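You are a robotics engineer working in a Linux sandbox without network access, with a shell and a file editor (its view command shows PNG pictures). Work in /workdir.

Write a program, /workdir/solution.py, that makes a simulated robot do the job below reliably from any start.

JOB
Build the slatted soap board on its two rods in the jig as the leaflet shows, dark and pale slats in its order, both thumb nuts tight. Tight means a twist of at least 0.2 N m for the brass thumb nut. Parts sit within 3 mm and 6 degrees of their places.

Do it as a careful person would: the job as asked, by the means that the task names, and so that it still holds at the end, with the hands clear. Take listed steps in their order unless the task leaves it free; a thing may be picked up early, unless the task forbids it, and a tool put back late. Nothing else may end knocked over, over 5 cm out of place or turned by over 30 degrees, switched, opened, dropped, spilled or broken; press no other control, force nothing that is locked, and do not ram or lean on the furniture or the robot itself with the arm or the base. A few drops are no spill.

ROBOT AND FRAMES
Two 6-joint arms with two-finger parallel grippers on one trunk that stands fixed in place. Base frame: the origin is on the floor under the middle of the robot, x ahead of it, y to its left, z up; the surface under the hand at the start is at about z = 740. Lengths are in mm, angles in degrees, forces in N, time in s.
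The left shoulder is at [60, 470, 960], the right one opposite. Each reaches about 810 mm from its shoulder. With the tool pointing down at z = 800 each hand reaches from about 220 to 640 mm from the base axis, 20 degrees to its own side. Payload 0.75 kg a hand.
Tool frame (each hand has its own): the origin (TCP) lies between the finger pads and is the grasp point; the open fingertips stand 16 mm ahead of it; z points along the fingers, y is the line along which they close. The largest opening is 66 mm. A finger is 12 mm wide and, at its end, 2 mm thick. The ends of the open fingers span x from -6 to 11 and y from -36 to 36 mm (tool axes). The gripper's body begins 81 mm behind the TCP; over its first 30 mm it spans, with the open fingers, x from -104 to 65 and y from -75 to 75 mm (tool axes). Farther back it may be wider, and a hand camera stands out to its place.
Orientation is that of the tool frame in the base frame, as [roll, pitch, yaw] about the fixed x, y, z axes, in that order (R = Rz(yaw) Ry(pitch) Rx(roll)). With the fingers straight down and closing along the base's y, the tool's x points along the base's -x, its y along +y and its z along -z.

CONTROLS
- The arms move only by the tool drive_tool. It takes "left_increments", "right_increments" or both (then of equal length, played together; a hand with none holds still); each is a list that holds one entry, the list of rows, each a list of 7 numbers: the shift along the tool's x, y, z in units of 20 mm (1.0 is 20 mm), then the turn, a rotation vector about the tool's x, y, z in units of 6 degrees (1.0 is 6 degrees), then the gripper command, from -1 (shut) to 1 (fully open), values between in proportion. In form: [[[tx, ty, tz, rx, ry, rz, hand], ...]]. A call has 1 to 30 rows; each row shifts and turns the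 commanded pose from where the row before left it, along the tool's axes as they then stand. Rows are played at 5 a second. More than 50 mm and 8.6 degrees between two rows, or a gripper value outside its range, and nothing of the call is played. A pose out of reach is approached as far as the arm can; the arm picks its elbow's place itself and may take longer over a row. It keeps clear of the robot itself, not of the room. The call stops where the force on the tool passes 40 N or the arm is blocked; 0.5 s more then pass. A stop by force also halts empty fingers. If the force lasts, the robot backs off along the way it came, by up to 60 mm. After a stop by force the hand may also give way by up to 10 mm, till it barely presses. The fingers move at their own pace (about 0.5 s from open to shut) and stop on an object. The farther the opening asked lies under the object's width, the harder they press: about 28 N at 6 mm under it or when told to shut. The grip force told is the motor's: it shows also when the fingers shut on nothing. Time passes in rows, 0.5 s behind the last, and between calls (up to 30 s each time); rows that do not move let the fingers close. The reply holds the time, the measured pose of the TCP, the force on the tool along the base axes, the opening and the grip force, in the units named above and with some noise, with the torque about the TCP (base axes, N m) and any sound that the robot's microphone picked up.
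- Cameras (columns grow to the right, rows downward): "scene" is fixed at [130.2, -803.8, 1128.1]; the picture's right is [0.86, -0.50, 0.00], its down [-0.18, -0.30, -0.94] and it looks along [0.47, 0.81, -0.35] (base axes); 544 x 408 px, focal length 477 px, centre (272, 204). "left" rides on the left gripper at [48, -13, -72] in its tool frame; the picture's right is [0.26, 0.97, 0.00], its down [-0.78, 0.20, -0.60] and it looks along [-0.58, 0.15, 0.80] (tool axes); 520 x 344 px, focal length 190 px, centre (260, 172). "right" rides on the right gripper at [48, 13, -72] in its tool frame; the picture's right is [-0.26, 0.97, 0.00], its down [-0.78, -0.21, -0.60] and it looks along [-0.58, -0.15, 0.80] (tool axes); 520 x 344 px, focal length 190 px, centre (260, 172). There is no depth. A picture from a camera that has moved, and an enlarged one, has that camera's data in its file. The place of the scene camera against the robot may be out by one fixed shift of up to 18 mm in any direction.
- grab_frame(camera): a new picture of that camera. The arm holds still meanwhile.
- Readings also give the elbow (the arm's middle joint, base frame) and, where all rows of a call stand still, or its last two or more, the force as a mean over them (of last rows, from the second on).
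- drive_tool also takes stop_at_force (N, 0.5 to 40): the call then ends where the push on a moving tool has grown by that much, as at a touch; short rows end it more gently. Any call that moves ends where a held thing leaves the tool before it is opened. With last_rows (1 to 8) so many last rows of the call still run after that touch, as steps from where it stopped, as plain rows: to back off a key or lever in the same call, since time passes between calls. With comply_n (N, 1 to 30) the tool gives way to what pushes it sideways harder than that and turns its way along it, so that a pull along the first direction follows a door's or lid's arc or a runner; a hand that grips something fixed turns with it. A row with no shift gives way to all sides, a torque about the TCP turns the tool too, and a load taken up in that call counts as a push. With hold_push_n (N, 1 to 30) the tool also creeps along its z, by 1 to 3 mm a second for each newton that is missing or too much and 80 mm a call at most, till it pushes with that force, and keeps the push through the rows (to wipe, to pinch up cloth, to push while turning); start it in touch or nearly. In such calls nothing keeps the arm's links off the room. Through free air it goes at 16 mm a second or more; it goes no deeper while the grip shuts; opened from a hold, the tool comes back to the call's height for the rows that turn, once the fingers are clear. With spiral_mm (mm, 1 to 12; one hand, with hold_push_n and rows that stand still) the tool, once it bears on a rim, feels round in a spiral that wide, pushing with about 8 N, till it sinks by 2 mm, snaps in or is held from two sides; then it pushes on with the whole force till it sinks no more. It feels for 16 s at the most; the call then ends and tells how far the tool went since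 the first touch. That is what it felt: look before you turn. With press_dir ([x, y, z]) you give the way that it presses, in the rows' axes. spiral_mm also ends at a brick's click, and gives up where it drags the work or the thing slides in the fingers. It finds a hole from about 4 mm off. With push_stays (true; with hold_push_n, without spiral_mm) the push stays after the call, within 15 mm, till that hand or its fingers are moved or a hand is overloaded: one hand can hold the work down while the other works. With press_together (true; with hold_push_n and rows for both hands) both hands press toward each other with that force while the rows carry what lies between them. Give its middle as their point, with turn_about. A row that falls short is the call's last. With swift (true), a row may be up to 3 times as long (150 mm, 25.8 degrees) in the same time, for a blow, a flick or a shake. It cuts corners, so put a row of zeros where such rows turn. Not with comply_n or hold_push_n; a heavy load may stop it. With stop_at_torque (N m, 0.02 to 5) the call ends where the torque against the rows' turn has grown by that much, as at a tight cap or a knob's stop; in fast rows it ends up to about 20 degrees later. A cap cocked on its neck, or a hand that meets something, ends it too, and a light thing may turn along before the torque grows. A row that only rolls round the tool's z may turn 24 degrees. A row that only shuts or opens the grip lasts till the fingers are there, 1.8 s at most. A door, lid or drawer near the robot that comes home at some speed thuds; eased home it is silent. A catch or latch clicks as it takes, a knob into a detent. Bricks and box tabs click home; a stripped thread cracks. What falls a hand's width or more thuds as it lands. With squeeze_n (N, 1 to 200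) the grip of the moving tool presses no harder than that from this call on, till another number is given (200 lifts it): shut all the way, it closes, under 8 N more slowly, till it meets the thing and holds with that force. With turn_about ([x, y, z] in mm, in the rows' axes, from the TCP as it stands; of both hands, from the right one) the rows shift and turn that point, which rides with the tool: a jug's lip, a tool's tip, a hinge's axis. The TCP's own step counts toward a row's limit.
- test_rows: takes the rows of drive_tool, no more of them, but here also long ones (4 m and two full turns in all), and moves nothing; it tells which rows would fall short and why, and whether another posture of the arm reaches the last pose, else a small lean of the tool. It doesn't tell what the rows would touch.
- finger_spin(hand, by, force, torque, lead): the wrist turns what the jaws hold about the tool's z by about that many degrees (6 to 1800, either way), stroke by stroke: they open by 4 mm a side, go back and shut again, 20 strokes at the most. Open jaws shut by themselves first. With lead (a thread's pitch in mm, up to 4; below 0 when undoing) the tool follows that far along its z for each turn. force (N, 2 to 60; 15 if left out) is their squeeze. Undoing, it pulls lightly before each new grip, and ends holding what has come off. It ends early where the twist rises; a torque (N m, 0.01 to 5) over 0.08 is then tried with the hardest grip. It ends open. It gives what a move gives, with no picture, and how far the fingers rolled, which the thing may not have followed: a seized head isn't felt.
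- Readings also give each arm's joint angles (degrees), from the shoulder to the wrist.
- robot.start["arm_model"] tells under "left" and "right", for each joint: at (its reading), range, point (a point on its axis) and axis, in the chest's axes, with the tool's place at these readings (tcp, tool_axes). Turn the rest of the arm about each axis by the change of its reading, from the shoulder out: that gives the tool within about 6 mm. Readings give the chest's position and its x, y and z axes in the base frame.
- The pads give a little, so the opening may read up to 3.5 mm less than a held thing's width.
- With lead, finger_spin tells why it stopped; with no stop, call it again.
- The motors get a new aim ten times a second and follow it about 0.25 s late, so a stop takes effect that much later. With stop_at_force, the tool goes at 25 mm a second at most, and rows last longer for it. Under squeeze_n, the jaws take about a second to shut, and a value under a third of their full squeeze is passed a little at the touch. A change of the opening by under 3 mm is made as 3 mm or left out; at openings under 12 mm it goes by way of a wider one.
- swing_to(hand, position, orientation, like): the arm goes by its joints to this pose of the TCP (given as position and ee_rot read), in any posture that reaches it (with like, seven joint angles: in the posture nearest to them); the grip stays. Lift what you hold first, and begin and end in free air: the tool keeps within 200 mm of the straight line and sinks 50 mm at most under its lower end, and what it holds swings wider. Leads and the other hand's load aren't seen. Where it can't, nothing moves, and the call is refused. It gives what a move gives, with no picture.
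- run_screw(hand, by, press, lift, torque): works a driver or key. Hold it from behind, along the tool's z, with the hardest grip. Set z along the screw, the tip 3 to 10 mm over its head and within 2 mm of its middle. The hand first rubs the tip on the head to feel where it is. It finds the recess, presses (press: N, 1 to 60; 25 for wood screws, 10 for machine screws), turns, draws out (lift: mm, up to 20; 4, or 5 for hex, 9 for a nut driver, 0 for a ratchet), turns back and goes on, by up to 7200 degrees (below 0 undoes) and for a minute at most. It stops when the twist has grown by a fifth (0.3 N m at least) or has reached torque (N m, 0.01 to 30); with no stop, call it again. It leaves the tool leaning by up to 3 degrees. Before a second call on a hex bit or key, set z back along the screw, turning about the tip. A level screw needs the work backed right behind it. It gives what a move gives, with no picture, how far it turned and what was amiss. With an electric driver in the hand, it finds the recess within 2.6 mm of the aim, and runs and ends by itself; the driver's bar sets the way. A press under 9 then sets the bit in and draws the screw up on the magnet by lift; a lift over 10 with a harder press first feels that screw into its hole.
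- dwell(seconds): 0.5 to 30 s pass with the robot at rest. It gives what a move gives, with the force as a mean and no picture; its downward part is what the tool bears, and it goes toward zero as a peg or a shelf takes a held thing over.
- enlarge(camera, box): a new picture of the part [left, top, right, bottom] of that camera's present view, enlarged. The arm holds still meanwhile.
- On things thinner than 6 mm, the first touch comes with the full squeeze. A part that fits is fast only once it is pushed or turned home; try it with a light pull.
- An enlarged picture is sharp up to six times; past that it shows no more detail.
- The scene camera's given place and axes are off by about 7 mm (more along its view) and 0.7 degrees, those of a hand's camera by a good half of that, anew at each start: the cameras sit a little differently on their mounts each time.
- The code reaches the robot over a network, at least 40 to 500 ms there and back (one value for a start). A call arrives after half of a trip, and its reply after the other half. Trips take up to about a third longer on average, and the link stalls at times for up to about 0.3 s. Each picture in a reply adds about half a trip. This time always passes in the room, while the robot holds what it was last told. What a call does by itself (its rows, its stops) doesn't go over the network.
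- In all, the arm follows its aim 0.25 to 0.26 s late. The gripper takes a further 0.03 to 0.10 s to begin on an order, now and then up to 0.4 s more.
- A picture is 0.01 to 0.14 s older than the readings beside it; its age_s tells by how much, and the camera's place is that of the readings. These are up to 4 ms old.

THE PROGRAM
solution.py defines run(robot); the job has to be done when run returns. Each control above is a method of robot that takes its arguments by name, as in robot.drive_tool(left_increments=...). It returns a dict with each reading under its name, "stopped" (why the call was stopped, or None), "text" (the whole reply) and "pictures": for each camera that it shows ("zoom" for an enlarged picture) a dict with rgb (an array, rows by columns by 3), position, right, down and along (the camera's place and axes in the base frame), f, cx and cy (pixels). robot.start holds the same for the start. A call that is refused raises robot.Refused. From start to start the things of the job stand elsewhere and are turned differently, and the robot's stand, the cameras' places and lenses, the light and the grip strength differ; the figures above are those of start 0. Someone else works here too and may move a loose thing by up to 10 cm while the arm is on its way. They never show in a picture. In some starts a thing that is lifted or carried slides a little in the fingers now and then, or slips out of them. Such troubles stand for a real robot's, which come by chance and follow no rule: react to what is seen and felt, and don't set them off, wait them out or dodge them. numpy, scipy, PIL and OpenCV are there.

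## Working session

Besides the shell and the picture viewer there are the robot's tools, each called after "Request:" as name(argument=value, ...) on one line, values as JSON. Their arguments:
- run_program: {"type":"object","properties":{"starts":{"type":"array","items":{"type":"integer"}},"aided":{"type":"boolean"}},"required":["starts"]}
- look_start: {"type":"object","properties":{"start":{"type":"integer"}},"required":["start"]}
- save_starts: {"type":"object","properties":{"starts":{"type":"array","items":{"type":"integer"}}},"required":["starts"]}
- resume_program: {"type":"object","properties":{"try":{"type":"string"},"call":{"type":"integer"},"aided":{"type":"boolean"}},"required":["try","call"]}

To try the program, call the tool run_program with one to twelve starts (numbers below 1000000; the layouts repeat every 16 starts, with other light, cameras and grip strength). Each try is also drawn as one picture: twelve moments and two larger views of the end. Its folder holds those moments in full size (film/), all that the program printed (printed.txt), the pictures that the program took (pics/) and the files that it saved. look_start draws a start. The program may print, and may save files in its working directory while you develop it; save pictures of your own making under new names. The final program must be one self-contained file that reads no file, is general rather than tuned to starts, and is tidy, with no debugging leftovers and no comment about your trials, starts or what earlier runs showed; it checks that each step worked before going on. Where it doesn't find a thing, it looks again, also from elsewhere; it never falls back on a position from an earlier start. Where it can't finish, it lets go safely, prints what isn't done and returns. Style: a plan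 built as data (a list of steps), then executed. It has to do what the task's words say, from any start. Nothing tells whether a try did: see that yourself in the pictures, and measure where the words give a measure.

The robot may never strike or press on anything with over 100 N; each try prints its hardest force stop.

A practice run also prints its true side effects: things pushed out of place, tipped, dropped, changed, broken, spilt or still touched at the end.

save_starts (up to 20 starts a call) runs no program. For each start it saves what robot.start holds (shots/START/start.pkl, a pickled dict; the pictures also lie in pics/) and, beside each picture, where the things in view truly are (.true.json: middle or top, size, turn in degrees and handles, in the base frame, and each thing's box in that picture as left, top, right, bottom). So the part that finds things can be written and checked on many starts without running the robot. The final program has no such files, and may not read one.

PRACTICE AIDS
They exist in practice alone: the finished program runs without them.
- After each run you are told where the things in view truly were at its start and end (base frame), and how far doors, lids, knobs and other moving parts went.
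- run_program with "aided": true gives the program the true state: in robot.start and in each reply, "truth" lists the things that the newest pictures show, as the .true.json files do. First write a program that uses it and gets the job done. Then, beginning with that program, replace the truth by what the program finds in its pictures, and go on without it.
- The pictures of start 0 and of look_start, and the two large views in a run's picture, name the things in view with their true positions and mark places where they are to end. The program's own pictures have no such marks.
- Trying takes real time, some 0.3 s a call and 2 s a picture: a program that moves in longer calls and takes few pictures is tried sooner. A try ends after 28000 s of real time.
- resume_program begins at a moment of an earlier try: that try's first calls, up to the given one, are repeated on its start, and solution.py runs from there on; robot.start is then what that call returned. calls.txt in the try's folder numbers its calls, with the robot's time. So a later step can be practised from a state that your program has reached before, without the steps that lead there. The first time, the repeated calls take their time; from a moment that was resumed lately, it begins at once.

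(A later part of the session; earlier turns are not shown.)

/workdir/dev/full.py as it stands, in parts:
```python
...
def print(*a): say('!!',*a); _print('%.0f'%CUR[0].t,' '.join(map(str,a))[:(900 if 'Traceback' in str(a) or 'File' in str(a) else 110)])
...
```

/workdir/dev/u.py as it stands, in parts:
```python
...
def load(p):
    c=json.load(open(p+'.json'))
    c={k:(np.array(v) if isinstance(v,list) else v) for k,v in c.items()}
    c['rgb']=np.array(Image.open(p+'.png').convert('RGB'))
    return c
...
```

```bash
cd /workdir; cat src/20_vision.py src/40_parts.py
```

```text
# ---------------------------------------------------------------------------------------------
# Pictures and edges

(ANY, TEAL, NOT_TEAL, WOOD, NOT_WOOD, LIGHT, BLACK, NOT_BLACK, BARE, DULL, GREY, WARM,
 DARKER, BRIGHTER) = range(14)
MAT_COLOUR = np.array([123.0, 156.0, 156.0])


def chroma(rgb):
    """Red and blue against green, on a log scale, and the brightness."""
    rgb = rgb + 6.0
    return np.log(rgb[..., 0] / rgb[..., 1]), np.log(rgb[..., 2] / rgb[..., 1]), rgb.mean(-1)


def colour_classes(rgb):
    """For each colour, whether it belongs to each of the classes above (last axis)."""
    red, blue, level = chroma(rgb)
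    teal = (red < -0.125) & (level > 30)
    wood = (red - blue > 0.29) & (red > -0.06)
    warm = ~teal & (red - blue > np.where(level > 190, 0.05, 0.16))
    plain = ~teal & ~wood
    black = plain & (level < 100)
    return np.stack([level > 0, teal, ~teal, wood, ~wood, plain & (level > 95), black, ~black,
                     plain & (level > 55), plain & (level < 135), plain,
                     warm, level > 0, level > 0], -1)


def white_balance(data):
    """Gains that give the mat its usual colour in a camera's pictures."""
    rgb = cv2.blur(np.asarray(data["rgb"], np.float32), (5, 5))
    red, blue, level = chroma(rgb)
    teal = (red < -0.11) & (np.abs(blue) < 0.12) & (level > 70)
    return MAT_COLOUR / np.percentile(rgb[teal], 60, axis=0) if teal.sum() > 500 else np.ones(3)


class Picture:
    """One picture; `camera` is the best known pose of its camera in the jig's frame."""

    def __init__(self, data, hand=None, gains=1.0):
        self.hand = hand
        self.rgb = cv2.GaussianBlur(np.asarray(data["rgb"] * gains, np.float32), (0, 0), 0.6)
        self.f, self.centre = float(data["f"]), np.array([data["cx"], data["cy"]], float)
        u, _, v = np.linalg.svd(np.column_stack([data["right"], data["down"], data["along"]]))
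        self.told = pose(data["position"], u @ v)
        self.camera = self.told
        self.hidden = np.zeros(self.rgb.shape[:2], np.uint8)
        self.size = np.array(self.rgb.shape[1::-1])
        self.blockers = []          # boxes that hide what lies behind them

    def local(self, points):
        return (np.asarray(points, float) - self.camera[:3, 3]) @ self.camera[:3, :3]

    def project(self, points):
        local = self.local(points)
        return self.centre + self.f * local[..., :2] / np.maximum(local[..., 2:], 1.0)

    def on_level(self, pixels, height):
        """Where the rays of the pixels meet a level plane."""
        flat = (np.asarray(pixels, float) - self.centre) / self.f
        rays = np.concatenate([flat, np.ones_like(flat[..., :1])], -1) @ self.camera[:3, :3].T
        reach = (height - self.camera[2, 3]) / np.minimum(rays[..., 2:], -1e-3)
        return self.camera[:3, 3] + rays * reach

    def sample(self, pixels, image=None):
        grid = np.clip(pixels - 0.5, -5, 5000).astype(np.float32)
        image = self.rgb if image is None else image
        return cv2.remap(image, grid[..., 0], grid[..., 1], cv2.INTER_LINEAR,
                         borderMode=cv2.BORDER_REPLICATE)

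    def shows(self, pixels, border=3):
        """Whether pixels lie in the picture and not behind the hand or its load."""
        inside = np.all((pixels > border) & (pixels < self.size - border), -1)
        index = np.clip(pixels, 0, self.size - 1).astype(int)
        return inside & (self.hidden[index[..., 1], index[..., 0]] == 0)

    def visible(self, edges):
        """Those of the edge samples that the picture should show."""
        edges = edges[self.shows(self.project(edges[:, :3]))]
        if not self.blockers:
            return edges
        frames, halves = map(np.array, zip(*self.blockers))
        eyes = carry(inverse(frames), self.camera[None, :3, 3])
        rays = carry(inverse(frames), edges[:, :3]) - eyes + 1e-9
        near, far = np.sort([(side * halves[:, None] - eyes) / rays for side in (-1, 1)], axis=0)
        return edges[~np.any(np.maximum(near.max(-1), 0) < np.minimum(far.min(-1), 0.99), axis=0)]

    def outline(self, points, margin=0):
        """Mask of the convex outline of the points."""
        mask = np.zeros_like(self.hidden)
        points = points[self.local(points)[:, 2] > 3]
        if len(points) > 2:
            hull = cv2.convexHull(np.clip(self.project(points) - 0.5, -2e4, 2e4)
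                                  .round().astype(np.int32))
            cv2.fillConvexPoly(mask, hull, 1)
            if margin:
                cv2.polylines(mask, [hull], True, 1, 2 * int(margin) + 1)
        return mask


def edge_line(a, b, outward, inner, outer, step=5.0):
    """Samples of a straight edge.  A row holds point, tangent, outward way and two classes."""
    a, b = np.asarray(a, float), np.asarray(b, float)
    count = max(2, int(np.linalg.norm(b - a) / step))
    rows = np.empty((count, 11))
    rows[:, :3] = a + (b - a) * ((np.arange(count) + 0.5) / count)[:, None]
    rows[:, 3:6], rows[:, 6:9], rows[:, 9:] = unit(b - a), outward, (inner, outer)
    return rows


def edge_ring(centre, radius, inner, outer, count=40):
    """Samples of a circle about the z axis."""
    angle = np.arange(count) * 2 * np.pi / count
    radial = np.column_stack([np.cos(angle), np.sin(angle), 0 * angle])
    return np.column_stack([centre + radius * radial, np.cross(Z, radial), radial,
                            np.tile((inner, outer), (count, 1))])


def edges_in(frame, edges):
    out = edges.copy()
    out[:, :3] = carry(frame, edges[:, :3])
    out[:, 3:6], out[:, 6:9] = edges[:, 3:6] @ frame[:3, :3].T, edges[:, 6:9] @ frame[:3, :3].T
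    return out


def box_outline(low, high, eye, inner, outer, sides=range(4), inset=2.0, step=5.0, near=True):
    """The level edges of an upright box that bound it as seen from the eye."""
    rows = []
    for side in sides:
        axis, other, top = side // 2, 1 - side // 2, side % 2
        outward = np.eye(3)[axis] * (1 if top else -1)
        a, b = np.zeros(3), np.zeros(3)
        a[axis] = b[axis] = (high if top else low)[axis]
        a[other], b[other] = low[other] + inset, high[other] - inset
        facing = (eye - a) @ outward > 0
        a[2] = b[2] = low[2] if facing and near else high[2]
        if not facing:
            rows.append(edge_line(a, b, outward, inner, outer, step))
        elif near:
            rows.append(edge_line(a, b, outward, inner, outer, step))
        else:
            rows.append(edge_line(a, b, outward, inner, ANY, step))
    return np.vstack(rows)


def edge_normals(picture, edges):
    """Where the edge samples should show, with their tangents and outward normals there."""
    points = edges[:, :3]
    pixels = picture.project(points)
    tangent = unit(picture.project(points + 0.1 * edges[:, 3:6]) - pixels)
    normal = tangent[:, ::-1] * [-1, 1]
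    outward = picture.project(points + 0.1 * edges[:, 6:9]) - pixels
    return pixels, tangent, normal * np.sign(np.sum(outward * normal, 1))[:, None]


def edge_offsets(picture, edges, reach):
    """Pixels from each sample to the step in colour across it; NaN where there is none."""
    pixels, tangent, normal = edge_normals(picture, edges)
    each, reach = np.arange(len(edges)), reach[:, None]
    steps = np.arange(-int(2 * reach.max()) - 6, int(2 * reach.max()) + 7) / 2
    lines = pixels[:, None] + normal[:, None] * steps[:, None]
    colours = sum(picture.sample(lines + side * tangent[:, None]) for side in (-1, 0, 1)) / 3
    slope = np.pad(np.linalg.norm(colours[:, 2:] - colours[:, :-2], axis=-1), ((0, 0), (1, 1)))
    classes = colour_classes(colours)
    inner, outer = (classes[each, :, edges[:, k].astype(int)] for k in (9, 10))
    sense = 1.0 * (edges[:, 10:] == BRIGHTER) - (edges[:, 10:] == DARKER)
    rise = np.mean(colours[:, 10:] - colours[:, :-10], -1)
    least = np.clip(2 + colours[:, 5:-5].mean(-1) / 16, 3, 7)
    peak = np.zeros(slope.shape, bool)
    peak[:, 5:-5] = (inner[:, :-10] & outer[:, 10:] & (sense * rise >= 0) & (slope[:, 5:-5] > least)
                     & (slope[:, 5:-5] >= slope[:, 4:-6]) & (slope[:, 5:-5] >= slope[:, 6:-4]))
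    score = (peak & (np.abs(steps) <= reach)) * np.sqrt(slope) * np.exp(-(steps / reach) ** 2)
    best = np.clip(score.argmax(1), 1, len(steps) - 2)
    before, at, after = (slope[each, best + k] for k in (-1, 0, 1))
    offset = steps[best] + 0.25 * (before - after) / np.minimum(before - 2 * at + after, -1e-6)
    return np.where(score.max(1) > 0, offset, np.nan)


def edge_slopes(picture, edges, pivot):
    """Pixels that each sample moves along its normal for a shift and a turn about the pivot."""
    normal, local = edge_normals(picture, edges)[2], picture.local(edges[:, :3])
    depth = np.maximum(local[:, 2:], 1.0)
    slope = np.hstack([normal / depth, -np.sum(normal * local[:, :2], 1)[:, None] / depth ** 2])
    slope = picture.f * slope @ picture.camera[:3, :3].T
    return np.hstack([slope, np.radians(np.cross(edges[:, :3] - pivot, slope))])


@dataclass
class Sight:
    """Edges of one rigid thing in one picture, and how the unknowns of a fit move them."""
    picture: Picture
    edges: np.ndarray
    pivot: np.ndarray
    motion: np.ndarray              # shift and turn about the pivot for each unknown
    worth: float = 40.0             # the samples count as so many independent ones at most
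    mistakable: float = np.inf      # mm to the next edge that looks alike


def fit_edges(prior, cover, observe, guess=None, rounds=7):
    """Unknowns that bring the edges given by observe(unknowns) onto those in the pictures.

    Returns the unknowns, their covariance and, for each sight, how many samples fit of how many.
    """
    state, doubt = (prior.copy(), cover) if guess is None else (guess, cover / 4)
    known = np.linalg.inv(cover)
    for _ in range(rounds):
        rows, counts = [np.zeros((0, len(prior) + 3))], []
        for sight in observe(state):
            picture, edges = sight.picture, sight.edges
            edges = edges[picture.local(edges[:, :3])[:, 2] > 15]
            slopes = edge_slopes(picture, edges, sight.pivot) @ sight.motion
            spread = np.sqrt(np.sum(slopes @ doubt * slopes, 1))
            sure = spread * picture.local(edges[:, :3])[:, 2] / picture.f < sight.mistakable / 3
            total, edges, slopes, spread = len(edges), edges[sure], slopes[sure], spread[sure]
            if not len(edges):
                counts.append((0, total))
                continue
            grain = np.sqrt(max(picture.f / 200, 1))
            offsets = edge_offsets(picture, edges, np.minimum(2.5 * spread + 2 * grain, 45))
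            found = np.column_stack([slopes, offsets, 0.6 * (spread + grain), np.full(
                len(edges), min(1, sight.worth / len(edges)) / grain ** 2)])
            rows.append(found[np.isfinite(offsets)])
            counts.append((int(np.sum(np.abs(offsets) < 1.2 * grain)), total))
        rows = np.vstack(rows)
        slopes, offsets, scale, share = rows[:, :-3], *rows[:, -3:].T
        step, information = np.zeros(len(prior)), known
        for widening in (3, 2, 1.5, 1, 1):
            weight = share / 0.3 / (1 + ((offsets - slopes @ step) / scale / widening) ** 2) ** 2
            information = known + slopes.T @ (slopes * (weight / np.maximum(scale, 1) ** 2)[:, None])
            step = np.linalg.solve(information, known @ (prior - state)
                                   + slopes.T @ (weight / np.maximum(scale, 1) ** 2 * offsets))
        state = state + step
        doubt = 0.3 * doubt + 0.7 * np.linalg.inv(information)
    return state, np.linalg.inv(information), np.array(counts)


def best_fit(prior, cover, observe, good=0.8, tries=6):
    """Like fit_edges, but from several starting points if too few of the samples fit."""
    fits, chance = [], np.random.default_rng(1)
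    for k in range(tries):
        guess = prior + np.linalg.cholesky(cover) @ chance.normal(size=len(prior)) if k else None
        state, left, counts = fit_edges(prior, cover, observe, guess)
        strain = (state - prior) @ np.linalg.solve(cover, state - prior)
        fits.append((counts[:, 0].sum() - strain, state, left, counts))
        if counts[:, 0].sum() >= good * counts[:, 1].sum():
            break
    return max(fits, key=lambda fit: fit[0])[1:]


# ---------------------------------------------------------------------------------------------
# The parts and how they are found


def cylinder_edges(radius, low, high, eye, inner, outer, count=36, step=2.0):
    """Outline of a cylinder about the z axis, as seen from the eye."""
    rows, distance = [], np.hypot(eye[0], eye[1])
    for height, cap_shows in ((high, eye[2] > high), (low, eye[2] < low)):
        ring = edge_ring(height * Z, radius, inner, outer, count)
        rows.append(ring[(ring[:, 6:9] @ eye > radius) != cap_shows])
    if distance > 1.5 * radius:
        for side in (-1, 1):
            out = spin(2, side * np.degrees(np.arccos(radius / distance))) @ unit(eye * [1, 1, 0])
            rows.append(edge_line(radius * out + low * Z, radius * out + high * Z, out, inner,
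                                  outer, step))
    return np.vstack(rows)


def hole_edges(centre, radius, around, within=ANY, count=16):
    ring = edge_ring(centre, radius, around, within, count)
    ring[:, 6:9] *= -1
    return ring


def spacer_edges(eye, close):
    """Outline of a spacer and, in a close view, the rim of its face and both ends of its bore."""
    radius, half = ROUND["spacer"]
    if not close:
        return cylinder_edges(radius, -half, half, eye, DULL, ANY)
    face = half * np.sign(eye[2]) * Z
    rim, bore = edge_ring(face, radius, GREY, ANY, 36), hole_edges(-0.86 * face, 3.75, ANY, BRIGHTER)
    rays = (eye - bore[:, :3]) / (eye[2] - bore[:, 2:3])
    through = np.linalg.norm((bore[:, :3] + 1.72 * face[2] * rays)[:, :2], axis=1) < 3.2
    rows = [cylinder_edges(radius, -half, half, eye, GREY, ANY), rim[rim[:, 6:9] @ eye > radius]]
    if abs(unit(eye)[2]) > 0.4:
        rows += [hole_edges(face, 4.55, GREY, DARKER, 24), bore[through]]
    return np.vstack(rows)


def box_corners(half):
    return np.array([[x, y, z] for x in (-1, 1) for y in (-1, 1) for z in (-1, 1)]) * half


@dataclass(eq=False)
class Part:
    """A part.  Its z runs through its holes, its x along a slat or the handle."""
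    kind: str                       # "spacer", "nut", "slat" or "handle"
    frame: np.ndarray
    shade: str = ""                 # of a slat: "dark" or "pale"
    awkward: bool = False           # whether it was last found to lie badly for the hands

    @property
    def centre(self):
        return self.frame[:3, 3]

    @property
    def width(self):
        return 2 * HALF_WIDTH[self.kind]

    def own_holes(self):
        """The lower ends of the holes, in the part's own frame."""
        places = [0.0] if self.kind in ROUND else [-HOLE_AT, HOLE_AT]
        return np.array([[x, 0.0, UNDERSIDE[self.kind]] for x in places])

    def holes(self):
        return carry(self.frame, self.own_holes())

    def own_edges(self, eye, focal=0.0):
        """Edges seen from the eye, in the part's own frame."""
        close = focal > 2 * np.linalg.norm(eye)
        if self.kind == "spacer":
            return spacer_edges(eye, close)
        if self.kind == "nut":
            radius, half = ROUND["nut"]
            if close and abs(unit(eye)[2]) > 0.4:
                return edge_ring(half * np.sign(eye[2]) * Z, NUT_FACE, NOT_TEAL, ANY, 60)
            return cylinder_edges(radius - 0.4, NUT_COLLAR - half, half, eye, WOOD, NOT_WOOD)
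        if self.kind == "slat":
            rows = [box_outline(-SLAT, SLAT, eye, WARM, ANY, (2, 3), 3, 4, False),
                    box_outline(-SLAT, SLAT, eye, WARM, ANY, (0, 1), 2, 1.5, False)]
            return np.vstack(rows + [hole_edges([side * HOLE_AT, 0, SLAT[2]], HOLE_RADIUS, WARM, DARKER,
                                                32 if close else 12) for side in (-1, 1)])
        rows = []
        for side in (-1, 1):
            y, foot = side * HANDLE_HALF_WIDTH, HANDLE_LINE[-1]
            sink = HANDLE_THICK * (side * eye[1] > HANDLE_HALF_WIDTH)
            for a, b in zip(HANDLE_LINE, HANDLE_LINE[1:]):
                rows.append(edge_line([a[0], y, a[1] - sink], [b[0], y, b[1] - sink], side * Y,
                                      NOT_TEAL, ANY, 3.0))
            sink = HANDLE_THICK * (side * eye[0] > foot[0])
            rows.append(edge_line(*([side * foot[0], y, foot[1] - sink] for y in (-7, 7)),
                                  side * X, NOT_TEAL, ANY, 1.2))
            rows.append(hole_edges([side * HOLE_AT, 0, HANDLE_THICK], HOLE_RADIUS, NOT_TEAL))
        return np.vstack(rows)

    def own_boxes(self):
        """Boxes that fill the part, each a frame and half sizes, in the part's own frame."""
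        if self.kind == "slat":
            return [(pose(), SLAT)]
        if self.kind in ROUND:
            return [(pose(), np.array(ROUND[self.kind])[[0, 0, 1]])]
        boxes = []
        for a, b in zip(HANDLE_LINE, HANDLE_LINE[1:]):
            (x, z), (run, rise) = (a + b) / 2, b - a
            boxes.append((pose([x, 0, z], spin(1, -np.degrees(np.arctan2(rise, run))))
                          @ pose(-HANDLE_THICK / 2 * Z),
                          np.array([np.hypot(run, rise) / 2, HANDLE_HALF_WIDTH, HANDLE_THICK / 2])))
        return boxes

    def boxes(self):
        return [(self.frame @ frame, half) for frame, half in self.own_boxes()]

    def outline(self, picture, margin=0):
        if self.kind in ROUND:
            radius, half = ROUND[self.kind]
            rims = [edge_ring(z * Z, radius, ANY, ANY, 16)[:, :3] for z in (-half, half)]
            return picture.outline(carry(self.frame, np.vstack(rims)), margin)
        return boxes_outline(picture, self.boxes(), margin)


def boxes_outline(picture, boxes, margin=0):
    mask = np.zeros_like(picture.hidden)
    for frame, half in boxes:
        mask |= picture.outline(carry(frame, box_corners(half)), margin)
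    return mask


def fit_part(part, pictures, cover, tries=3):
    """The part's best pose near its given one, and the share of its edges that then fit.

    cover is the covariance of its shift along, and its turn about, its own axes.
    """
    def observe(step):
        frame = part.frame @ nudged(pose(), step)
        return [Sight(picture, picture.visible(edges_in(frame, part.own_edges(carry(
            inverse(frame), picture.camera[:3, 3]), picture.f))), frame[:3, 3],
            np.kron(np.eye(2), part.frame[:3, :3]), worth=60) for picture in pictures]

    step, _, counts = best_fit(np.zeros(6), cover, observe, tries=tries)
    fitting, total = counts.sum(0)
    return part.frame @ nudged(pose(), step), fitting / max(total, 20)


def find_tip(picture, near):
    """Where a picture shows the bright flat end of a rod, about a point; None if it does not."""
    span = np.arange(-40, 41) * 0.15
    centres, score = near + np.dstack(np.meshgrid(span, span, [0.0], indexing="ij")), 0.0
    for out in edge_ring(0 * Z, 1.0, ANY, ANY, 16)[:, :3]:
        inner, outer = (picture.sample(picture.project(centres + radius * out)).mean(-1)
                        for radius in (1.5, 2.3))
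        score = score + np.tanh((inner - outer) / 30) / 16
    score *= picture.shows(picture.project(centres))
    best = centres[np.unravel_index(score.argmax(), score.shape)]
    weight = np.maximum(score - 0.8 * score.max(), 0) * (np.linalg.norm(centres - best, axis=-1) < 1)
    return np.tensordot(weight / weight.sum(), centres, 2) if score.max() > 0.45 else None


def mat_border(point):
    """How far a point lies outside the mat (below 0 inside), and the way out from there."""
    middle, corner = (MAT_LOW + MAT_HIGH) / 2, 12.0
    beyond = np.abs(point[:2] - middle) - (MAT_HIGH - MAT_LOW) / 2 + corner
    out = np.maximum(beyond, 0) if beyond.max() > 0 else 1.0 * (beyond == beyond.max())
    return (np.linalg.norm(np.maximum(beyond, 0)) + min(beyond.max(), 0) - corner,
            np.r_[unit(out * np.sign(point[:2] - middle)), 0])


def resting_poses(part, doubt):
    """Ways in which a part can rest about where it is: pairs of a pose and its spread."""
    outside, out = mat_border(part.centre)
    if part.kind in ROUND:
        radius, half = ROUND[part.kind]
        ways = [(MAT_Z, 0, 1.0)] if outside < 5 else []
        if outside > -4:
            ways += [(TABLE_Z, 0, 1.0), (TABLE_Z, 33, 9.0), (TABLE_Z, 90, 6.0)]
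        poses = []
        for level, lean, play in ways:
            height = level + radius * np.sin(np.radians(lean)) + half * np.cos(np.radians(lean))
            axes = spin(2, np.degrees(np.arctan2(out[1], out[0]))) @ spin(1, lean)
            poses.append((pose([*part.centre[:2], height], axes), [doubt] * 3 + [play, play, 0.1]))
        return poses
    along = unit(part.frame[:3, 0] * [1, 1, 0])
    axes = np.column_stack([along, np.cross(Z, along), Z])
    lift = SLAT[2] if part.kind == "slat" else 0.0
    poses = [(pose([*part.centre[:2], MAT_Z + lift], axes), [doubt, doubt, 0.7, 0.5, 0.2, doubt / 2])]
    if part.kind == "slat" and outside > -6:
        poses = (poses if outside < 6 else []) + [
            (pose([*part.centre[:2], TABLE_Z + lift], axes), [doubt, doubt, 0.7, 0.5, 0.2, doubt / 2]),
            (pose([*part.centre[:2], MAT_Z + lift - 3], axes), [doubt, doubt, 2.5, 12, 1.5, doubt / 2])]
    return poses


def settle_part(part, pictures, doubt):
    """Fits a lying part to the pictures in each way that it can rest; returns the share that fits."""
    fits = []
    for k, (frame, spread) in enumerate(resting_poses(part, doubt)):
        cover = np.diag(np.square(spread))
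        if part.kind in ROUND:
            cover[:3, :3] = frame[:3, :3].T @ np.diag([doubt, doubt, 0.7]) ** 2 @ frame[:3, :3]
        frame, share = fit_part(Part(part.kind, frame), pictures, cover)
        fits.append((share - 0.02 * k, frame))
    share, part.frame = max(fits, key=lambda fit: fit[0])
    return share


class Floor:
    """Maps of the mat and its surroundings, as the pictures show them on a level plane."""

    CELL, BORDER, LEVEL = 2.0, 130.0, MAT_Z + 10.0

    def __init__(self, pictures, known):
        axes = [np.arange(low - self.BORDER, high + self.BORDER, self.CELL)
                for low, high in zip(MAT_LOW, MAT_HIGH)]
        self.grid = np.stack(np.meshgrid(*axes, indexing="ij"), -1)
        points = np.dstack([self.grid, np.full(self.grid.shape[:2], self.LEVEL)])
        self.views = []
        for picture in pictures:
            pixels, steep = picture.project(points), unit(picture.camera[:3, 3] - points)[..., 2]
            seen = picture.shows(pixels) & (picture.local(points)[..., 2] > 30) & (steep > 0.5)
            self.views.append((picture, pixels, colour_classes(picture.sample(pixels)),
                               (seen * steep ** 4).astype(np.float32)))
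        self.explain(known)

    def explain(self, boxes):
        """Leaves what shows these boxes out of all later maps."""
        for picture, pixels, _, weight in self.views:
            weight *= picture.sample(pixels, boxes_outline(picture, boxes, 1)) == 0

    def share(self, colour, margin):
        """How far each place up to a margin outside the mat shows a class of colours."""
        total = sum(classes[..., colour] * weight for _, _, classes, weight in self.views)
        inside = np.all((self.grid > MAT_LOW - margin) & (self.grid < MAT_HIGH + margin), -1)
        inside &= self.grid[..., 0] > TABLE_FRONT + 14
        return total * inside / (sum(view[3] for view in self.views) + np.float32(0.01))

    def best_strip(self, share, length, width):
        """Score and pose of the strip that best covers a colour and has none of it beside it."""
        small = cv2.resize(share, None, fx=0.5, fy=0.5, interpolation=cv2.INTER_AREA)
        size, best = int(np.hypot(*small.shape)), (0.0, None)
        cells, middle = np.array([length, width]) / (2 * self.CELL), np.array(small.shape) / 2 - 0.5
        for heading in np.arange(0, 180, 2.5):
            axes = spin(2, heading)
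            place = np.column_stack([axes[:2, :2], middle - axes[:2, :2] @ [size / 2, size / 2]])
            turned = cv2.warpAffine(small, place[::-1], (size, size),
                                    flags=cv2.INTER_LINEAR | cv2.WARP_INVERSE_MAP)
            inner, wider = (cv2.blur(turned, tuple(int(n) | 1 for n in cells + more))
                            for more in ((0, -1), (6, 7)))
            _, score, _, peak = cv2.minMaxLoc(1.5 * inner - wider)
            if score > best[0]:
                index = 2 * (place @ [*peak, 1]) + 0.5
                best = (score, pose([*(self.grid[0, 0] + self.CELL * index), MAT_Z], axes))
        return best

    def discs(self, share, radius):
        """Places where a disc covers a colour and has none of it around it, best first."""
        away = self.CELL * np.hypot(*np.mgrid[-11:12, -11:12])
        inner, ring = away < radius - 1.5, (away > radius + 5) & (away < radius + 10)
        score = cv2.filter2D(share, -1, (inner / inner.sum() - ring / ring.sum()).astype(np.float32))
        peaks = (score > 0.4) & (score >= cv2.dilate(score, np.ones((9, 9))))
        return self.grid[peaks][np.argsort(-score[peaks])]


def best_views(part, pictures, count=2):
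    """The pictures that show most of a part, and from nearest."""
    def merit(picture):
        edges = edges_in(part.frame, part.own_edges(300 * Z))
        return ((len(picture.visible(edges)) / len(edges)) ** 2 * picture.f
                / np.linalg.norm(part.centre - picture.camera[:3, 3]) ** 2)

    return sorted(pictures, key=merit, reverse=True)[:count]


def slat_shade(part, pictures):
    """Dark or pale, by the colour of the slat's top."""
    points = carry(part.frame, [[x, 0, SLAT[2]] for x in range(-85, 86, 5)])
    colours = np.vstack([picture.sample(picture.project(points)[None])[0][
        picture.shows(picture.project(points))] for picture in pictures])
    return "dark" if np.median(chroma(colours)[0]) > 0.22 else "pale"


def candidates(floor, kind):
    """Rough poses at which the maps suggest a part of a kind, the likeliest first."""
    if kind in ROUND:
        radius, half = ROUND[kind]
        for place in floor.discs(floor.share(WOOD if kind == "nut" else DULL, 38), radius):
            yield pose([*place, MAT_Z + half])
        return
    for _ in range(8 if kind == "slat" else 3):
        score, frame = (floor.best_strip(floor.share(NOT_TEAL, -6), 214, 18) if kind == "handle" else
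                        floor.best_strip(np.maximum(floor.share(WARM, -6), floor.share(WOOD, 100)), 260, 24))
        if score < 0.4:
            return
        yield frame


def find_parts(pictures, fixed):
    """All loose parts that the pictures show; fixed holds the boxes of the jig and its stack."""
    parts = []
    for kind in ("slat", "handle", "nut", "spacer"):
        floor = Floor(pictures, fixed + [box for part in parts for box in part.boxes()])
        for frame in candidates(floor, kind):
            part = Part(kind, frame)
            views = best_views(part, pictures)
            if (settle_part(part, views, 2.5 if kind in ROUND else 5.0) > (0.48 if kind in ROUND else 0.55)
                    and all(np.linalg.norm(part.centre - other.centre) > 14 for other in parts)):
                part.shade = slat_shade(part, views) if kind == "slat" else ""
                parts.append(part)
            floor.explain(part.boxes())
    return parts
```

```bash
cd /workdir; cat src/30_calibration.py; cat dev/logrobot.py dev/full.py; cat dev/sv.py dev/rf.py
```

```text
# ---------------------------------------------------------------------------------------------
# Calibration

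# Sections of one finger in the tool's frame: z, lowest and highest x, inner and outer face.
FINGER = np.array([[16.0, -1.06, 8.43, 0.0, 2.8], [-20.0, -14.1, 16.1, 3.6, 17.5],
                   [-44.0, -28.0, 29.0, 4.5, 23.0], [-78.0, -21.0, 21.0, 4.5, 23.0]])


def finger_corners(opening, side, sections):
    return np.array([[x, side * (opening / 2 + y), z] for z, *span in FINGER[sections]
                     for y in span[2:] for x in span[:2]])


def finger_edges(eye, opening, side):
    """Outline of a fingertip as seen from the eye, in the tool's frame."""
    corners = finger_corners(opening, side, [0, 1])
    view = unit(corners.mean(0) - eye)
    flat = (corners - eye) / ((corners - eye) @ view)[:, None]
    flat = flat @ np.column_stack([unit(np.cross(view, X)), unit(np.cross(view, Y))])
    hull = cv2.convexHull((1000 * flat).astype(np.float32), returnPoints=False).ravel()
    rows = []
    for a, b in zip(hull, np.roll(hull, -1)):
        if min(a, b) < 4 and (max(a, b) > 3 or a % 2 != b % 2):
            outward = np.cross(corners[b] - corners[a], corners[a] - eye)
            outward = unit(outward * np.sign(outward @ (corners[a] - corners.mean(0))))
            rows.append(edge_line(corners[a], corners[b], outward, BLACK, NOT_BLACK,
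                                  0.9 if max(a, b) < 4 else 1.6)[1:-1])
    return np.vstack(rows)


def mat_edges(eye):
    return box_outline(np.r_[MAT_LOW, TABLE_Z], np.r_[MAT_HIGH, MAT_Z], eye, TEAL, BARE,
                       inset=16.0)


def jig_edges(eye):
    rails, stops = np.array([*RAIL, 0]), np.array([STOP[0], STOP[2], 0])
    return np.vstack([
        box_outline(MAT_Z * Z - rails, JIG_TOP * Z + rails, eye, LIGHT, TEAL, (0, 1), 3, 4, False),
        box_outline(MAT_Z * Z - stops, JIG_TOP * Z + stops, eye, LIGHT, TEAL, (2, 3), 3, 2, False)])


def locate_mat(pictures):
    """Rough place of the jig in the base frame: where the mat best covers what is teal."""
    cell, low = 5.0, np.array([-100.0, -1000.0])
    grid = np.stack(np.meshgrid(np.arange(260), np.arange(400), indexing="ij"), -1) * cell + low
    votes = np.zeros(grid.shape[:2], np.float32)
    for picture in pictures:
        points = np.dstack([grid, np.full(votes.shape, MAT_Z)])
        pixels = picture.project(points)
        classes = colour_classes(picture.sample(pixels))
        seen = picture.shows(pixels) & (picture.local(points)[..., 2] > 50)
        votes += seen * (classes[..., TEAL] - 0.5 * classes[..., LIGHT])
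    size = ((MAT_HIGH - MAT_LOW) / cell).astype(int)
    score = cv2.boxFilter(votes, -1, (int(size[1]), int(size[0])), borderType=cv2.BORDER_CONSTANT)
    return grid[np.unravel_index(score.argmax(), score.shape)] - (MAT_LOW + MAT_HIGH) / 2


class Calibration:
    """Kalman filter for the jig's place and for what the arms' readings do not show.

    The state holds the jig's x, y, z and heading and then, for each arm, six values each for the
    joints' offsets, their give under weight, their wander with posture and the camera's mount.
    """

    OFFSET, GIVE, WANDER, MOUNT = range(4)
    SPREAD = np.array([[0.9, 1.3, 1.3, 2.5, 2.5, 2.5], [0.001, 0.1, 0.2, 0.5, 0.5, 0.001],
                       [0.08, 0.12, 0.12, 0.25, 0.25, 0.25], [4.0, 4.0, 4.0, 0.35, 0.35, 0.35]])
    WANDER_SPAN = 60.0

    def __init__(self, start):
        self.gains = {name: white_balance(data) for name, data in start["pictures"].items()}
        pictures = {name: Picture(data, gains=self.gains[name])
                    for name, data in start["pictures"].items()}
        self.posture = {hand: read_joints(hand, start) for hand in SHOULDER}
        self.lens = {hand: inverse(forward(hand, q)) @ pictures[hand].told
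                     for hand, q in self.posture.items()}
        self.state = np.r_[locate_mat(pictures.values()), np.zeros(50)]
        self.cover = np.diag(np.r_[15.0, 15.0, 0.5, 0.3, np.tile(self.SPREAD.ravel(), 2)] ** 2)

    @staticmethod
    def span(hand, kind):
        return np.arange(6) + 4 + 6 * kind + (24 if hand == "right" else 0)

    def jig(self):
        return pose(self.state[:3], spin(2, self.state[3]))

    def kept(self, hand, q):
        """Share of the last seen wander that still holds at a posture."""
        away = np.linalg.norm(q - self.posture[hand], axis=-1, keepdims=True)
        return np.exp(-np.nan_to_num(away) / self.WANDER_SPAN)

    def bias(self, hand, q):
        offset, give, wander = (self.state[self.span(hand, kind)] for kind in range(3))
        return offset + give * gravity_torque(hand, q) + wander * self.kept(hand, q)

    def tool(self, hand, q):
        """True pose of the tool at read joint angles."""
        return inverse(self.jig()) @ forward(hand, q + self.bias(hand, q))

    def joints(self, hand, tool, near, alike):
        """Read joint angles at which the tool truly has a pose."""
        q = backward(hand, self.jig() @ tool, near, alike)
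        return q - self.bias(hand, q - self.bias(hand, q))

    def mount(self, hand):
        return nudged(self.lens[hand], self.state[self.span(hand, self.MOUNT)])

    def jacobian(self, hand, q, point):
        """Shift of a point that rides on the hand, and its turn, for one degree of each joint."""
        matrix = jacobian(hand, q + self.bias(hand, q), carry(self.jig(), point))
        return np.kron(np.eye(2), self.jig()[:3, :3].T) @ matrix

    def camera_motion(self, hand, q):
        """How the state moves the camera: against the jig, and against its own fingers."""
        tool = self.tool(hand, q)
        eye = carry(tool, self.mount(hand)[:3, 3])
        own = np.zeros((6, len(self.state)))
        own[:, self.span(hand, self.MOUNT)] = np.kron(np.eye(2), tool[:3, :3])
        whole, joints = own.copy(), self.jacobian(hand, q, eye)
        whole[:, self.span(hand, self.OFFSET)] = whole[:, self.span(hand, self.WANDER)] = joints
        whole[:, self.span(hand, self.GIVE)] = joints * gravity_torque(hand, q)
        whole[:3, :3] = -self.jig()[:3, :3].T
        whole[:, 3] = -np.r_[np.radians(np.cross(Z, eye)), Z]
        return whole, own

    def wander(self, hand, q):
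        """Lets the wander fade and grow uncertain for the way from the last picture."""
        kept, span = 0.98 * self.kept(hand, q)[0], self.span(hand, self.WANDER)
        self.state[span] *= kept
        self.cover[span] *= kept
        self.cover[:, span] *= kept
        self.cover[span, span] += (1 - kept ** 2) * self.SPREAD[self.WANDER] ** 2
        self.posture[hand] = q

    def absorb(self, picture, q, opening, landmarks, cover_up):
        """Learns from a hand camera's picture and sets the picture's camera.

        landmarks(eye) gives edges of the workplace, each with the distance to a like one;
        cover_up(picture) gives the mask of things that stand before them.
        """
        hand = picture.hand
        q = refine_joints(hand, q, picture.told @ inverse(self.lens[hand]), 0.01, 0.3)
        self.wander(hand, q)

        def observe(state):
            self.state = state
            picture.tool = self.tool(hand, q)
            picture.camera = picture.tool @ self.mount(hand)
            eye, (whole, own) = picture.camera[:3, 3], self.camera_motion(hand, q)
            picture.hidden[:] = 0
            tips = picture.visible(edges_in(picture.tool, np.vstack(
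                [finger_edges(self.mount(hand)[:3, 3], opening, side) for side in (-1, 1)])))
            for side in (-1, 1):
                for k in range(len(FINGER) - 1):
                    corners = carry(picture.tool, finger_corners(opening, side, [k, k + 1]))
                    picture.hidden |= picture.outline(corners, 2 + 5 * k)
            fingers = picture.hidden.copy()
            picture.hidden |= cover_up(picture)
            sights = [Sight(picture, picture.visible(edges), eye, -whole, mistakable=apart)
                      for edges, apart in landmarks(eye)]
            picture.hidden = fingers
            return sights + [Sight(picture, tips, eye, -own, worth=15 * (opening > 30))]

        state, self.cover, counts = best_fit(self.state, self.cover, observe)
        observe(state)
        picture.q, picture.counts = q, counts

    def pin(self, picture, seen, true):
        """Learns from the last picture showing a known point where another should show."""
        cross, eye = edge_ring(true, 0.0, ANY, ANY, 4)[:2], picture.camera[:3, 3]
        slopes = edge_slopes(picture, cross, eye) @ -self.camera_motion(picture.hand, picture.q)[0]
        miss = edge_normals(picture, cross)[2] @ (picture.project(seen) - picture.project(true))
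        gain = self.cover @ slopes.T @ np.linalg.inv(slopes @ self.cover @ slopes.T + 0.3 * np.eye(2))
        self.state, self.cover = self.state + gain @ miss, self.cover - gain @ slopes @ self.cover
        picture.camera = self.tool(picture.hand, picture.q) @ self.mount(picture.hand)


import pickle, time, traceback
np.set_printoptions(precision=2, suppress=True, linewidth=170)
class Logged:
    def __init__(s, robot):
        s.r=robot; s.start=robot.start; s.Refused=robot.Refused; s.log=[]; s.n=0; s.t=0; s.truth=None; s.notes=[]
    def __getattr__(s, name):
        def f(**k):
            s.n+=1
            r=getattr(s.r,name)(**k); s.t=r.get('time_s',s.t); s.truth=r.get('truth',s.truth)
            s.log.append((name,k,{a:b for a,b in r.items() if a not in('pictures',)}))
            return r
        return f
    def save(s): pickle.dump((s.log,s.notes),open('log.pkl','wb'))
BAND=[]
_lb=Arm.learn_band
def _learn(self,goal,way):
    BAND.append((self.hand,goal.copy(),way.copy(),self.q.copy(),self.aim(goal,way),self.load.kind if self.load else None)); _lb(self,goal,way)
Arm.learn_band=_learn
PICS=[]
_it=Cell.interpret
def _interp(self,hand,data):
    p=_it(self,hand,data); a=self.arms[hand]; p.n=self.robot.n
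    PICS.append(dict(n=self.robot.n,hand=hand,camera=p.camera.copy(),tool=p.tool.copy(),q=p.q.copy(),opening=a.opening,counts=p.counts,state=self.calibration.state.copy(),load=(a.load.kind,a.grip.copy()) if a.load else None,gains=self.calibration.gains[hand]))
    return p
Cell.interpret=_interp
def guarded(job):
    def run(robot):
        R=Logged(robot)
        try: job(R)
        except Exception: print(traceback.format_exc()[-900:])
        R.save(); pickle.dump((BAND,PICS),open('band.pkl','wb')); print('end t',R.t,'calls',R.n)
    return run
VERBOSE=True
CUR=[None]
def say(*a):
    if VERBOSE: print('%.0f'%CUR[0].t,*a)
import sys,types
def _register():
    m=types.ModuleType(__name__); m.__dict__.update(globals()); sys.modules[__name__]=m
def checkpoint(c,name,*more):
    _register()
    R=c.robot; c.robot=None
    pickle.dump((c,more,R.start,R.n),open(f'ck_{name}.pkl','wb')); c.robot=R; print('CK',name,'call',R.n,'t',R.t)
def restore(R,path):
    _register()
    c,more,start,n=pickle.load(open(path,'rb')); R.start=start; R.n=n; c.robot=R; return (c,*more)
def scene_box(c,point,zoom=6):
    p=Picture(c.robot.start['pictures']['scene']); x=p.project(carry(c.calibration.jig(),point)); size=np.round(p.size/zoom)
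    lo=np.clip(np.round(x-size/2),0,p.size-size); return [int(v) for v in (*lo,*(lo+size))]
_init=Logged.__init__
def _init2(s,robot): _init(s,robot); CUR[0]=s
Logged.__init__=_init2
_mg=measure_grip
def measure_grip(arm,pictures):
    f=arm.load.frame.copy(); _mg(arm,pictures); d=inverse(f)@arm.load.frame
    say('  grip',arm.load.kind,'%.2f'%SHARE[0],d[:3,3].round(1),turn_of(d[:3,:3]).round(1),'holes',np.round([h-tip_under(h) for h in arm.load.holes()],1).tolist())
SHARE=[0]
_fp=fit_part
def fit_part(*a,**k):
    f,s=_fp(*a,**k); SHARE[0]=s; return f,s
_st=Arm.settle
def _settle(self,goal,point,tol,*a,**k):
    n=CUR[0].n; _st(self,goal,point,tol,*a,**k); say('  settle',CUR[0].n-n,(carry(self.tool(),point)-carry(goal,point)).round(1))
Arm.settle=_settle
_pin=Calibration.pin
def _pin2(self,picture,seen,true): say('  pin',picture.hand,(seen-true)[:2].round(1)); _pin(self,picture,seen,true)
Calibration.pin=_pin2
_take=take
def take(cell,move):
    c0=move.part.centre.copy(); t=np.degrees(np.arctan2(move.style[0,2],-move.style[2,2]))
    say('take',move.part.kind,move.arm.hand,c0.round(),'tilt %.0f cost %.1f'%(t,move.cost)); _take(cell,move); say('  held %.1f'%move.arm.opening,(move.part.centre-c0).round(1))

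_run=run
_co=carry_out
import os
FIRST=[0]
def carry_out(cell,step):
    k=[s is step for s in PLAN].index(True)
    if k>=FIRST[0]: checkpoint(cell,str(k))
    say('STEP',k,step.text); return _co(cell,step)
_cp=checkpoint
def checkpoint(c,name,*more):
    _register(); R=c.robot; c.robot=None
    pickle.dump((c,more,None,R.n),open(f'ck_{name}.pkl','wb')); c.robot=R; LOG.append(f'CK {name} call {R.n}')
    if not os.path.exists('start.pkl'): pickle.dump(R.start,open('start.pkl','wb'))
LOG=[]
def say(*a): LOG.append(' '.join(['%.0f #%d'%(CUR[0].t,CUR[0].n),*map(str,a)]))
_print=print
def print(*a): say('!!',*a); _print('%.0f'%CUR[0].t,' '.join(map(str,a))[:(900 if 'Traceback' in str(a) or 'File' in str(a) else 110)])
_sv=Cell.survey
def _survey(self):
    _sv(self); n=[sum(p.kind==k for p in self.loose) for k in('slat','handle','nut','spacer')]
    say('survey',n,[(p.kind[:2]+p.shade[:1],*p.centre.round().astype(int).tolist()) for p in self.loose])
Cell.survey=_survey
_sp=settle_part
def settle_part(part,pictures,doubt):
    s=_sp(part,pictures,doubt)
    if any(p.f>300 for p in pictures): say('  close fit',part.kind,'%.2f'%s,part.centre.round(1),'lean %.0f'%angle_between(part.frame[:3,2],Z))
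    return s
_ra=rests_at
LAST=[None]
_fp2=fit_part
FITS=[]
def fit_part(part,pictures,cover,tries=3):
    LAST[0]=_fp2(part,pictures,cover,tries)
    if any(p.f>300 for p in pictures): FITS.append(dict(n=CUR[0].n,kind=part.kind,frame=part.frame.copy(),cover=cover,tries=tries,pics=[(p.n,p.camera.copy(),p.blockers) for p in pictures],by=sys._getframe(1).f_code.co_name,result=LAST[0]))
    return LAST[0]
_ld=lead_down
def lead_down(cell,move,seat):
    try: _ld(cell,move,seat)
    except Trouble as t: say('  lead_down',t); raise
    finally: say('  led',(move.part.centre-seat[:3,3]).round(1),'planned %.0f'%(move.course[-1][2,3]-seat[2,3]),'open',move.arm.opening,[(carry(a.tool(),PINCH)-seat[:3,3]).round(1) for a in cell.arms.values()])
_ph=press_home
def press_home(*a): say('  press_home'); _ph(*a)
_sw=Arm.swing
def _swing(self,q):
    if abs(q-self.q).max()>1: say('  swing',self.hand,self.q.round(),q.round())
    _sw(self,q)
Arm.swing=_swing
def rests_at(cell,part,hands):
    ok=_ra(cell,part,hands); f,s=LAST[0]; say('  rests',part.kind,ok,'%.2f'%s,(carry(f,part.own_holes())-part.holes()).round(1).tolist()); return ok
_tw=twist
def twist(arm,path):
    a,s=_tw(arm,path); r=arm.cell.reply
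    say('  twist %.0f'%a,s,r['stopped'],'F',r[arm.hand+'_contact_force'],'T',r[arm.hand+'_wrist_torque'],'open',arm.opening,'off',(arm.tool()-arm.tool(path[-1]))[:3,3].round(1)); return a,s
_sh=shift
def shift(cell,move): say('  shift to',move.course[-1][:3,3].round()); _sh(cell,move)
_ps=plan_strokes
def plan_strokes(*a):
    m=_ps(*a); say('  strokes',m.arm.hand,'%.0f'%angle_between(m.course[0,:3,0],m.course[-1,:3,0]),'tilt %.0f'%np.degrees(np.arcsin(m.style[0,2]))); return m
def job(R):
    _run(R)
def run(robot):
    R=Logged(robot)
    try: job(R)
    except Exception: print(traceback.format_exc()[-900:])
    for n,(name,k,r) in enumerate(R.log):
        for line in r.get('text','').split('\n'):
            if any(w in line for w in('thud','crack','sound','click')) : print('call',n+1,line[:150])
    R.save(); pickle.dump((BAND,PICS),open('band.pkl','wb')); pickle.dump(FITS,open('fits.pkl','wb')); open('log.txt','w').write('\n'.join(LOG)+'\n')
"""replay the first survey of runs"""
from pics import *
import S,sys,re,time
from cs import true_parts
import ov,tcal
def survey_pics(run,k=0):
    P=pictures(run)
    if os.path.exists(run+'/log.txt'):
        n=[int(re.search(r'#(\d+)',l).group(1)) for l in open(run+'/log.txt') if ' survey ' in l][k]
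        return [p for p in P if p.n<=n][-7:]
    return P[:7]
FIXED=Cell.jig_boxes(None)+Cell.rod_boxes(None)
def check(run,verbose=False,k=0,stack=()):
    s=int(run.split('start')[1]); P=survey_pics(run,k); log=[]
    sp=S.settle_part
    def spy(part,pics,d):
        c=part.centre.copy(); r=sp(part,pics,d); log.append('%s %s %.2f'%(part.kind[:2],c[:2].round().astype(int).tolist(),r)); return r
    S.settle_part=spy; t=time.time(); parts=find_parts(P,FIXED+[b for p in stack for b in p.boxes()]); S.settle_part=sp
    off=np.r_[np.add([528,-100],tcal.SHIFT[s%16]),0]; T=[(t['name'],t['centre']-off) for t in ov.truth(s)]
    odd=[(p.kind+p.shade,p.centre.round().tolist()) for p in parts if p.kind!='nut' and not any(np.linalg.norm((c-p.centre)[:2])<4 and p.shade in nm for nm,c in T)]
    miss=[(nm,c.round().tolist()) for nm,c in T if not any(np.linalg.norm((c-p.centre)[:2])<4 for p in parts)]
    print(run[8:],k,[sum(p.kind==k for p in parts) for k in('slat','handle','nut','spacer')],'%.1fs'%(time.time()-t),'odd',odd,'miss',miss if not k else '')
    print('    ',[l for l in log if verbose or float(l.split()[-1])<.7])
    return P,parts
if __name__=='__main__':
    for run in sys.argv[1:] or sorted(glob.glob('../runs/007_*')+glob.glob('../runs/009_*')+glob.glob('../runs/016_start[058]')): check(run)
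"""rf.py run kind [n...]: repeat the recorded close fits of a kind"""
from pics import *
import sys
run='../runs/'+sys.argv[1]; ns=list(map(int,sys.argv[3:]))
P={p.n:p for p in pictures(run)}; F=pickle.load(open(run+'/fits.pkl','rb')); ims=[]
for f in F:
    if f['kind']!=sys.argv[2]: continue
    ps=[]
    for k,cam,bl in f['pics']:
        p=P[k]; p.camera=cam; p.blockers=bl; ps.append(p)
    fr,sh=fit_part(Part(f['kind'],f['frame']),ps,f['cover'],f['tries']); part=Part(f['kind'],fr)
    rel=lambda fr:np.round([h-tip_under(h) for h in Part(f['kind'],fr).holes()],1).tolist()
    print(f['n'],f['by'][:6],'prior',rel(f['frame']),'old %.2f'%f['result'][1],rel(f['result'][0]),'new %.2f'%sh,rel(fr))
    if f['n'] in ns: ims+=[show(p,[part],[np.array([0,y,ROD_TOP]) for y in (-95,95)],text='%.2f'%sh) for p in ps if p.f>300]
if ims: u.montage(ims,3 if len(ims)>4 else 2,'m.png')
```

```bash
cd /workdir; ls runs/021_start4 runs/021_start4/film | head -60; ls runs/021_start4/pics | tail -5; cat runs/021_start4/printed.txt | tail; tail -5 runs/021_start4/calls.txt | cut -c1-300
```

```text
runs/021_start4:
band.pkl
calls.txt
film
film.png
fits.pkl
log.pkl
log.txt
pics
printed.txt
rec.pkl
solution.py

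runs/021_start4/film:
00_0s.png
01_25s.png
02_61s.png
03_97s.png
04_135s.png
05_192s.png
06_245s.png
07_337s.png
08_419s.png
09_519s.png
10_712s.png
11_754s.png
564_zoom.png
567_zoom.json
567_zoom.png
570_zoom.json
570_zoom.png
520 750.1 s drive_tool
521 750.3 s enlarge
522 751.2 s swing_to
523 752.5 s drive_tool
524 754.4 s drive_tool
```

```bash
cd /workdir/dev; cat > t1.py <<'E'
import pickle,sys
log,notes=pickle.load(open('../runs/021_start4/log.pkl','rb'))
for n in (25,33,46,138,191,378):
    name,k,r=log[n]
    T=r.get('truth')
    print(n,name,type(T), (list(T.keys()) if isinstance(T,dict) else ''))
    if T:
        L=T.get('things',[]) if isinstance(T,dict) else T
        print([(t['name'],[round(x) for x in t['centre']]) for t in L])
print(log[191][2]['text'])
print(log[190][2]['text'])
print(log[46][2]['truth'][:2] if isinstance(log[46][2]['truth'],list) else log[46][2]['truth'])
E
python3 t1.py | cut -c1-1500
```

```text
25 drive_tool <class 'list'> 
[('slat spacer', [342, -300, 753]), ('slat spacer', [614, -326, 750]), ('pale ash slat', [448, 143, 757]), ('slat spacer', [475, -441, 753]), ('slat spacer', [585, -155, 753]), ('dark teak slat', [445, 20, 757]), ('slat spacer', [356, -433, 753]), ('slat spacer', [318, -465, 753]), ('dark teak slat', [448, 251, 757]), ('slat spacer', [571, -351, 753]), ('slat spacer', [306, -374, 753]), ('pale ash slat', [448, 197, 757]), ('slat spacer', [295, -291, 753]), ('slat spacer', [519, -127, 753]), ('dark teak slat', [448, 89, 757]), ('steel hanging handle', [358, -150, 763])]
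33 enlarge <class 'list'> 
[('slat spacer', [342, -300, 753]), ('slat spacer', [614, -326, 750]), ('pale ash slat', [448, 143, 757]), ('slat spacer', [475, -441, 753]), ('slat spacer', [585, -155, 753]), ('dark teak slat', [445, 20, 757]), ('slat spacer', [356, -433, 753]), ('slat spacer', [318, -465, 753]), ('dark teak slat', [448, 251, 757]), ('slat spacer', [571, -351, 753]), ('slat spacer', [306, -374, 753]), ('pale ash slat', [448, 197, 757]), ('slat spacer', [295, -291, 753]), ('slat spacer', [519, -127, 753]), ('dark teak slat', [448, 89, 757]), ('steel hanging handle', [358, -150, 763])]
46 enlarge <class 'list'> 
[('slat spacer', [342, -300, 753]), ('slat spacer', [614, -326, 750]), ('pale ash slat', [448, 143, 757]), ('slat spacer', [475, -441, 753]), ('slat spacer', [585, -155, 753]), ('dark teak slat', [445, 20, 757]), ('slat spacer', [356, -433, 753]), ('slat spacer', [318, -465, 753]), ('dark teak slat', [448, 251, 757]), ('slat spacer', [571, -351, 753]), ('slat spacer', [306, -374, 753]), ('pale ash slat', [448, 197, 757]), ('slat spacer', [295, -291, 753]), ('slat spacer', [519, -127, 753]), ('dark teak slat', [448, 89, 757]), ('steel hanging handle', [358, -150, 763])]
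138 drive_tool <class 'list'> 
[('slat spacer', [342, -300, 753]), ('slat spacer', [614, -326, 750]), ('pale ash slat', [448, 143, 757]), ('slat spacer', [475, -441, 753]), ('slat spacer', [585, -155, 753]), ('dark teak slat', [445, 20, 757]), ('slat spacer', [356, -433, 753]), ('slat spacer', [318, -465, 753]), ('dark teak slat', [448, 251, 757]), ('slat spacer', [571, -351, 753]), ('slat spacer', [306, -374, 753]), ('pale ash slat', [448, 197, 757]), ('slat spacer', [295, -291, 753]), ('slat spacer', [519, -127, 753]), ('dark teak slat', [448, 89, 757]), ('steel hanging handle', [358, -150, 763])]
191 enlarge <class 'list'> 
[('slat spacer', [342, -300, 753]), ('slat spacer', [614, -326, 750]), ('pale ash slat', [448, 143, 757]), ('slat spacer', [475, -441, 753]), ('slat spacer', [585, -155, 753]), ('dark teak slat', [445, 20, 757]), ('slat spacer', [356, -433, 753]), ('slat spacer', [318, -465, 753]), ('dark teak slat', [448, 251, 757]), ('slat spacer', [571, -351, 753]), ('slat spacer', [306, -374, 753]), ('pale ash slat', [448, 197, 757]), ('slat spacer', [295, -291, 753]), ('slat spacer', [519, -127, 753]), ('dark teak slat', [448, 89, 757]), ('steel hanging handle', [358, -150, 763])]
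378 enlarge <class 'list'> 
[('slat spacer', [342, -300, 753]), ('slat spacer', [615, -326, 749]), ('pale ash slat', [448, 143, 757]), ('slat spacer', [475, -441, 753]), ('slat spacer', [585, -155, 753]), ('dark teak slat', [445, 20, 757]), ('slat spacer', [356, -433, 753]), ('slat spacer', [318, -465, 753]), ('dark teak slat', [448, 251, 757]), ('slat spacer', [571, -351, 753]), ('slat spacer', [306, -374, 753]), ('pale ash slat', [448, 197, 757]), ('slat spacer', [295, -291, 753]), ('slat spacer', [519, -127, 753]), ('dark teak slat', [448, 89, 757]), ('steel hanging handle', [358, -150, 763])]
4.99 times; it has an f, cx and cy of its own
time_s: 328.2
left_position: [382.3, 292.8, 950.6]
left_ee_rot: [171.8, -33.3, 8.9]
left_contact_force: [-0.1, 0.5, 0.0]
left_wrist_torque: [0.03, -0.02, -0.02]
left_opening: 66.1
left_gripper_force: 0.0
left_joint angles: [38.3, -9.6, 0.0, 129.7, 147.8, -34.5, 67.4]
left_elbow: [66.9, 465.1, 1266.1]
right_position: [476.9, -236.8, 926.8]
right_ee_rot: [176.5, -35.6, 1.7]
right_contact_force: [7.5, 6.8, 1.2]
right_wrist_torque: [-0.18, 0.02, -0.19]
right_opening: 24.7
right_gripper_force: 31.2
right_joint angles: [38.8, 13.1, 0.0, 106.9, 140.8, -39.1, 64.6]
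right_elbow: [157.9, -390.9, 1238.9]
right joints allow a turn about the tool's z of: [110.0, -240.0]
chest position: [-0.1, 0.0, 959.9]
chest axes: [[1.0, 0.0, 0.0001], [0.0, 1.0, 0.0], [-0.0001, 0.0, 1.0]]
stopped in row 4 (right hand): the torque grew by the amount asked; the commanded pose is now the measured one
[{'name': 'slat spacer', 'centre': [342.0, -300.0, 753.0], 'size': [18.0, 18.0, 10.0], 'yaw': 157.0, 'tilt': 0, 'foot_top_z': [748.0, 758.0]}, {'name': 'slat spacer', 'centre': [614.0, -326.0, 750.0], 'size': [18.0, 18.0, 10.0], 'yaw': 46.0, 'tilt': 41, 'foot_top_z': [738.0, 762.0]}]
```

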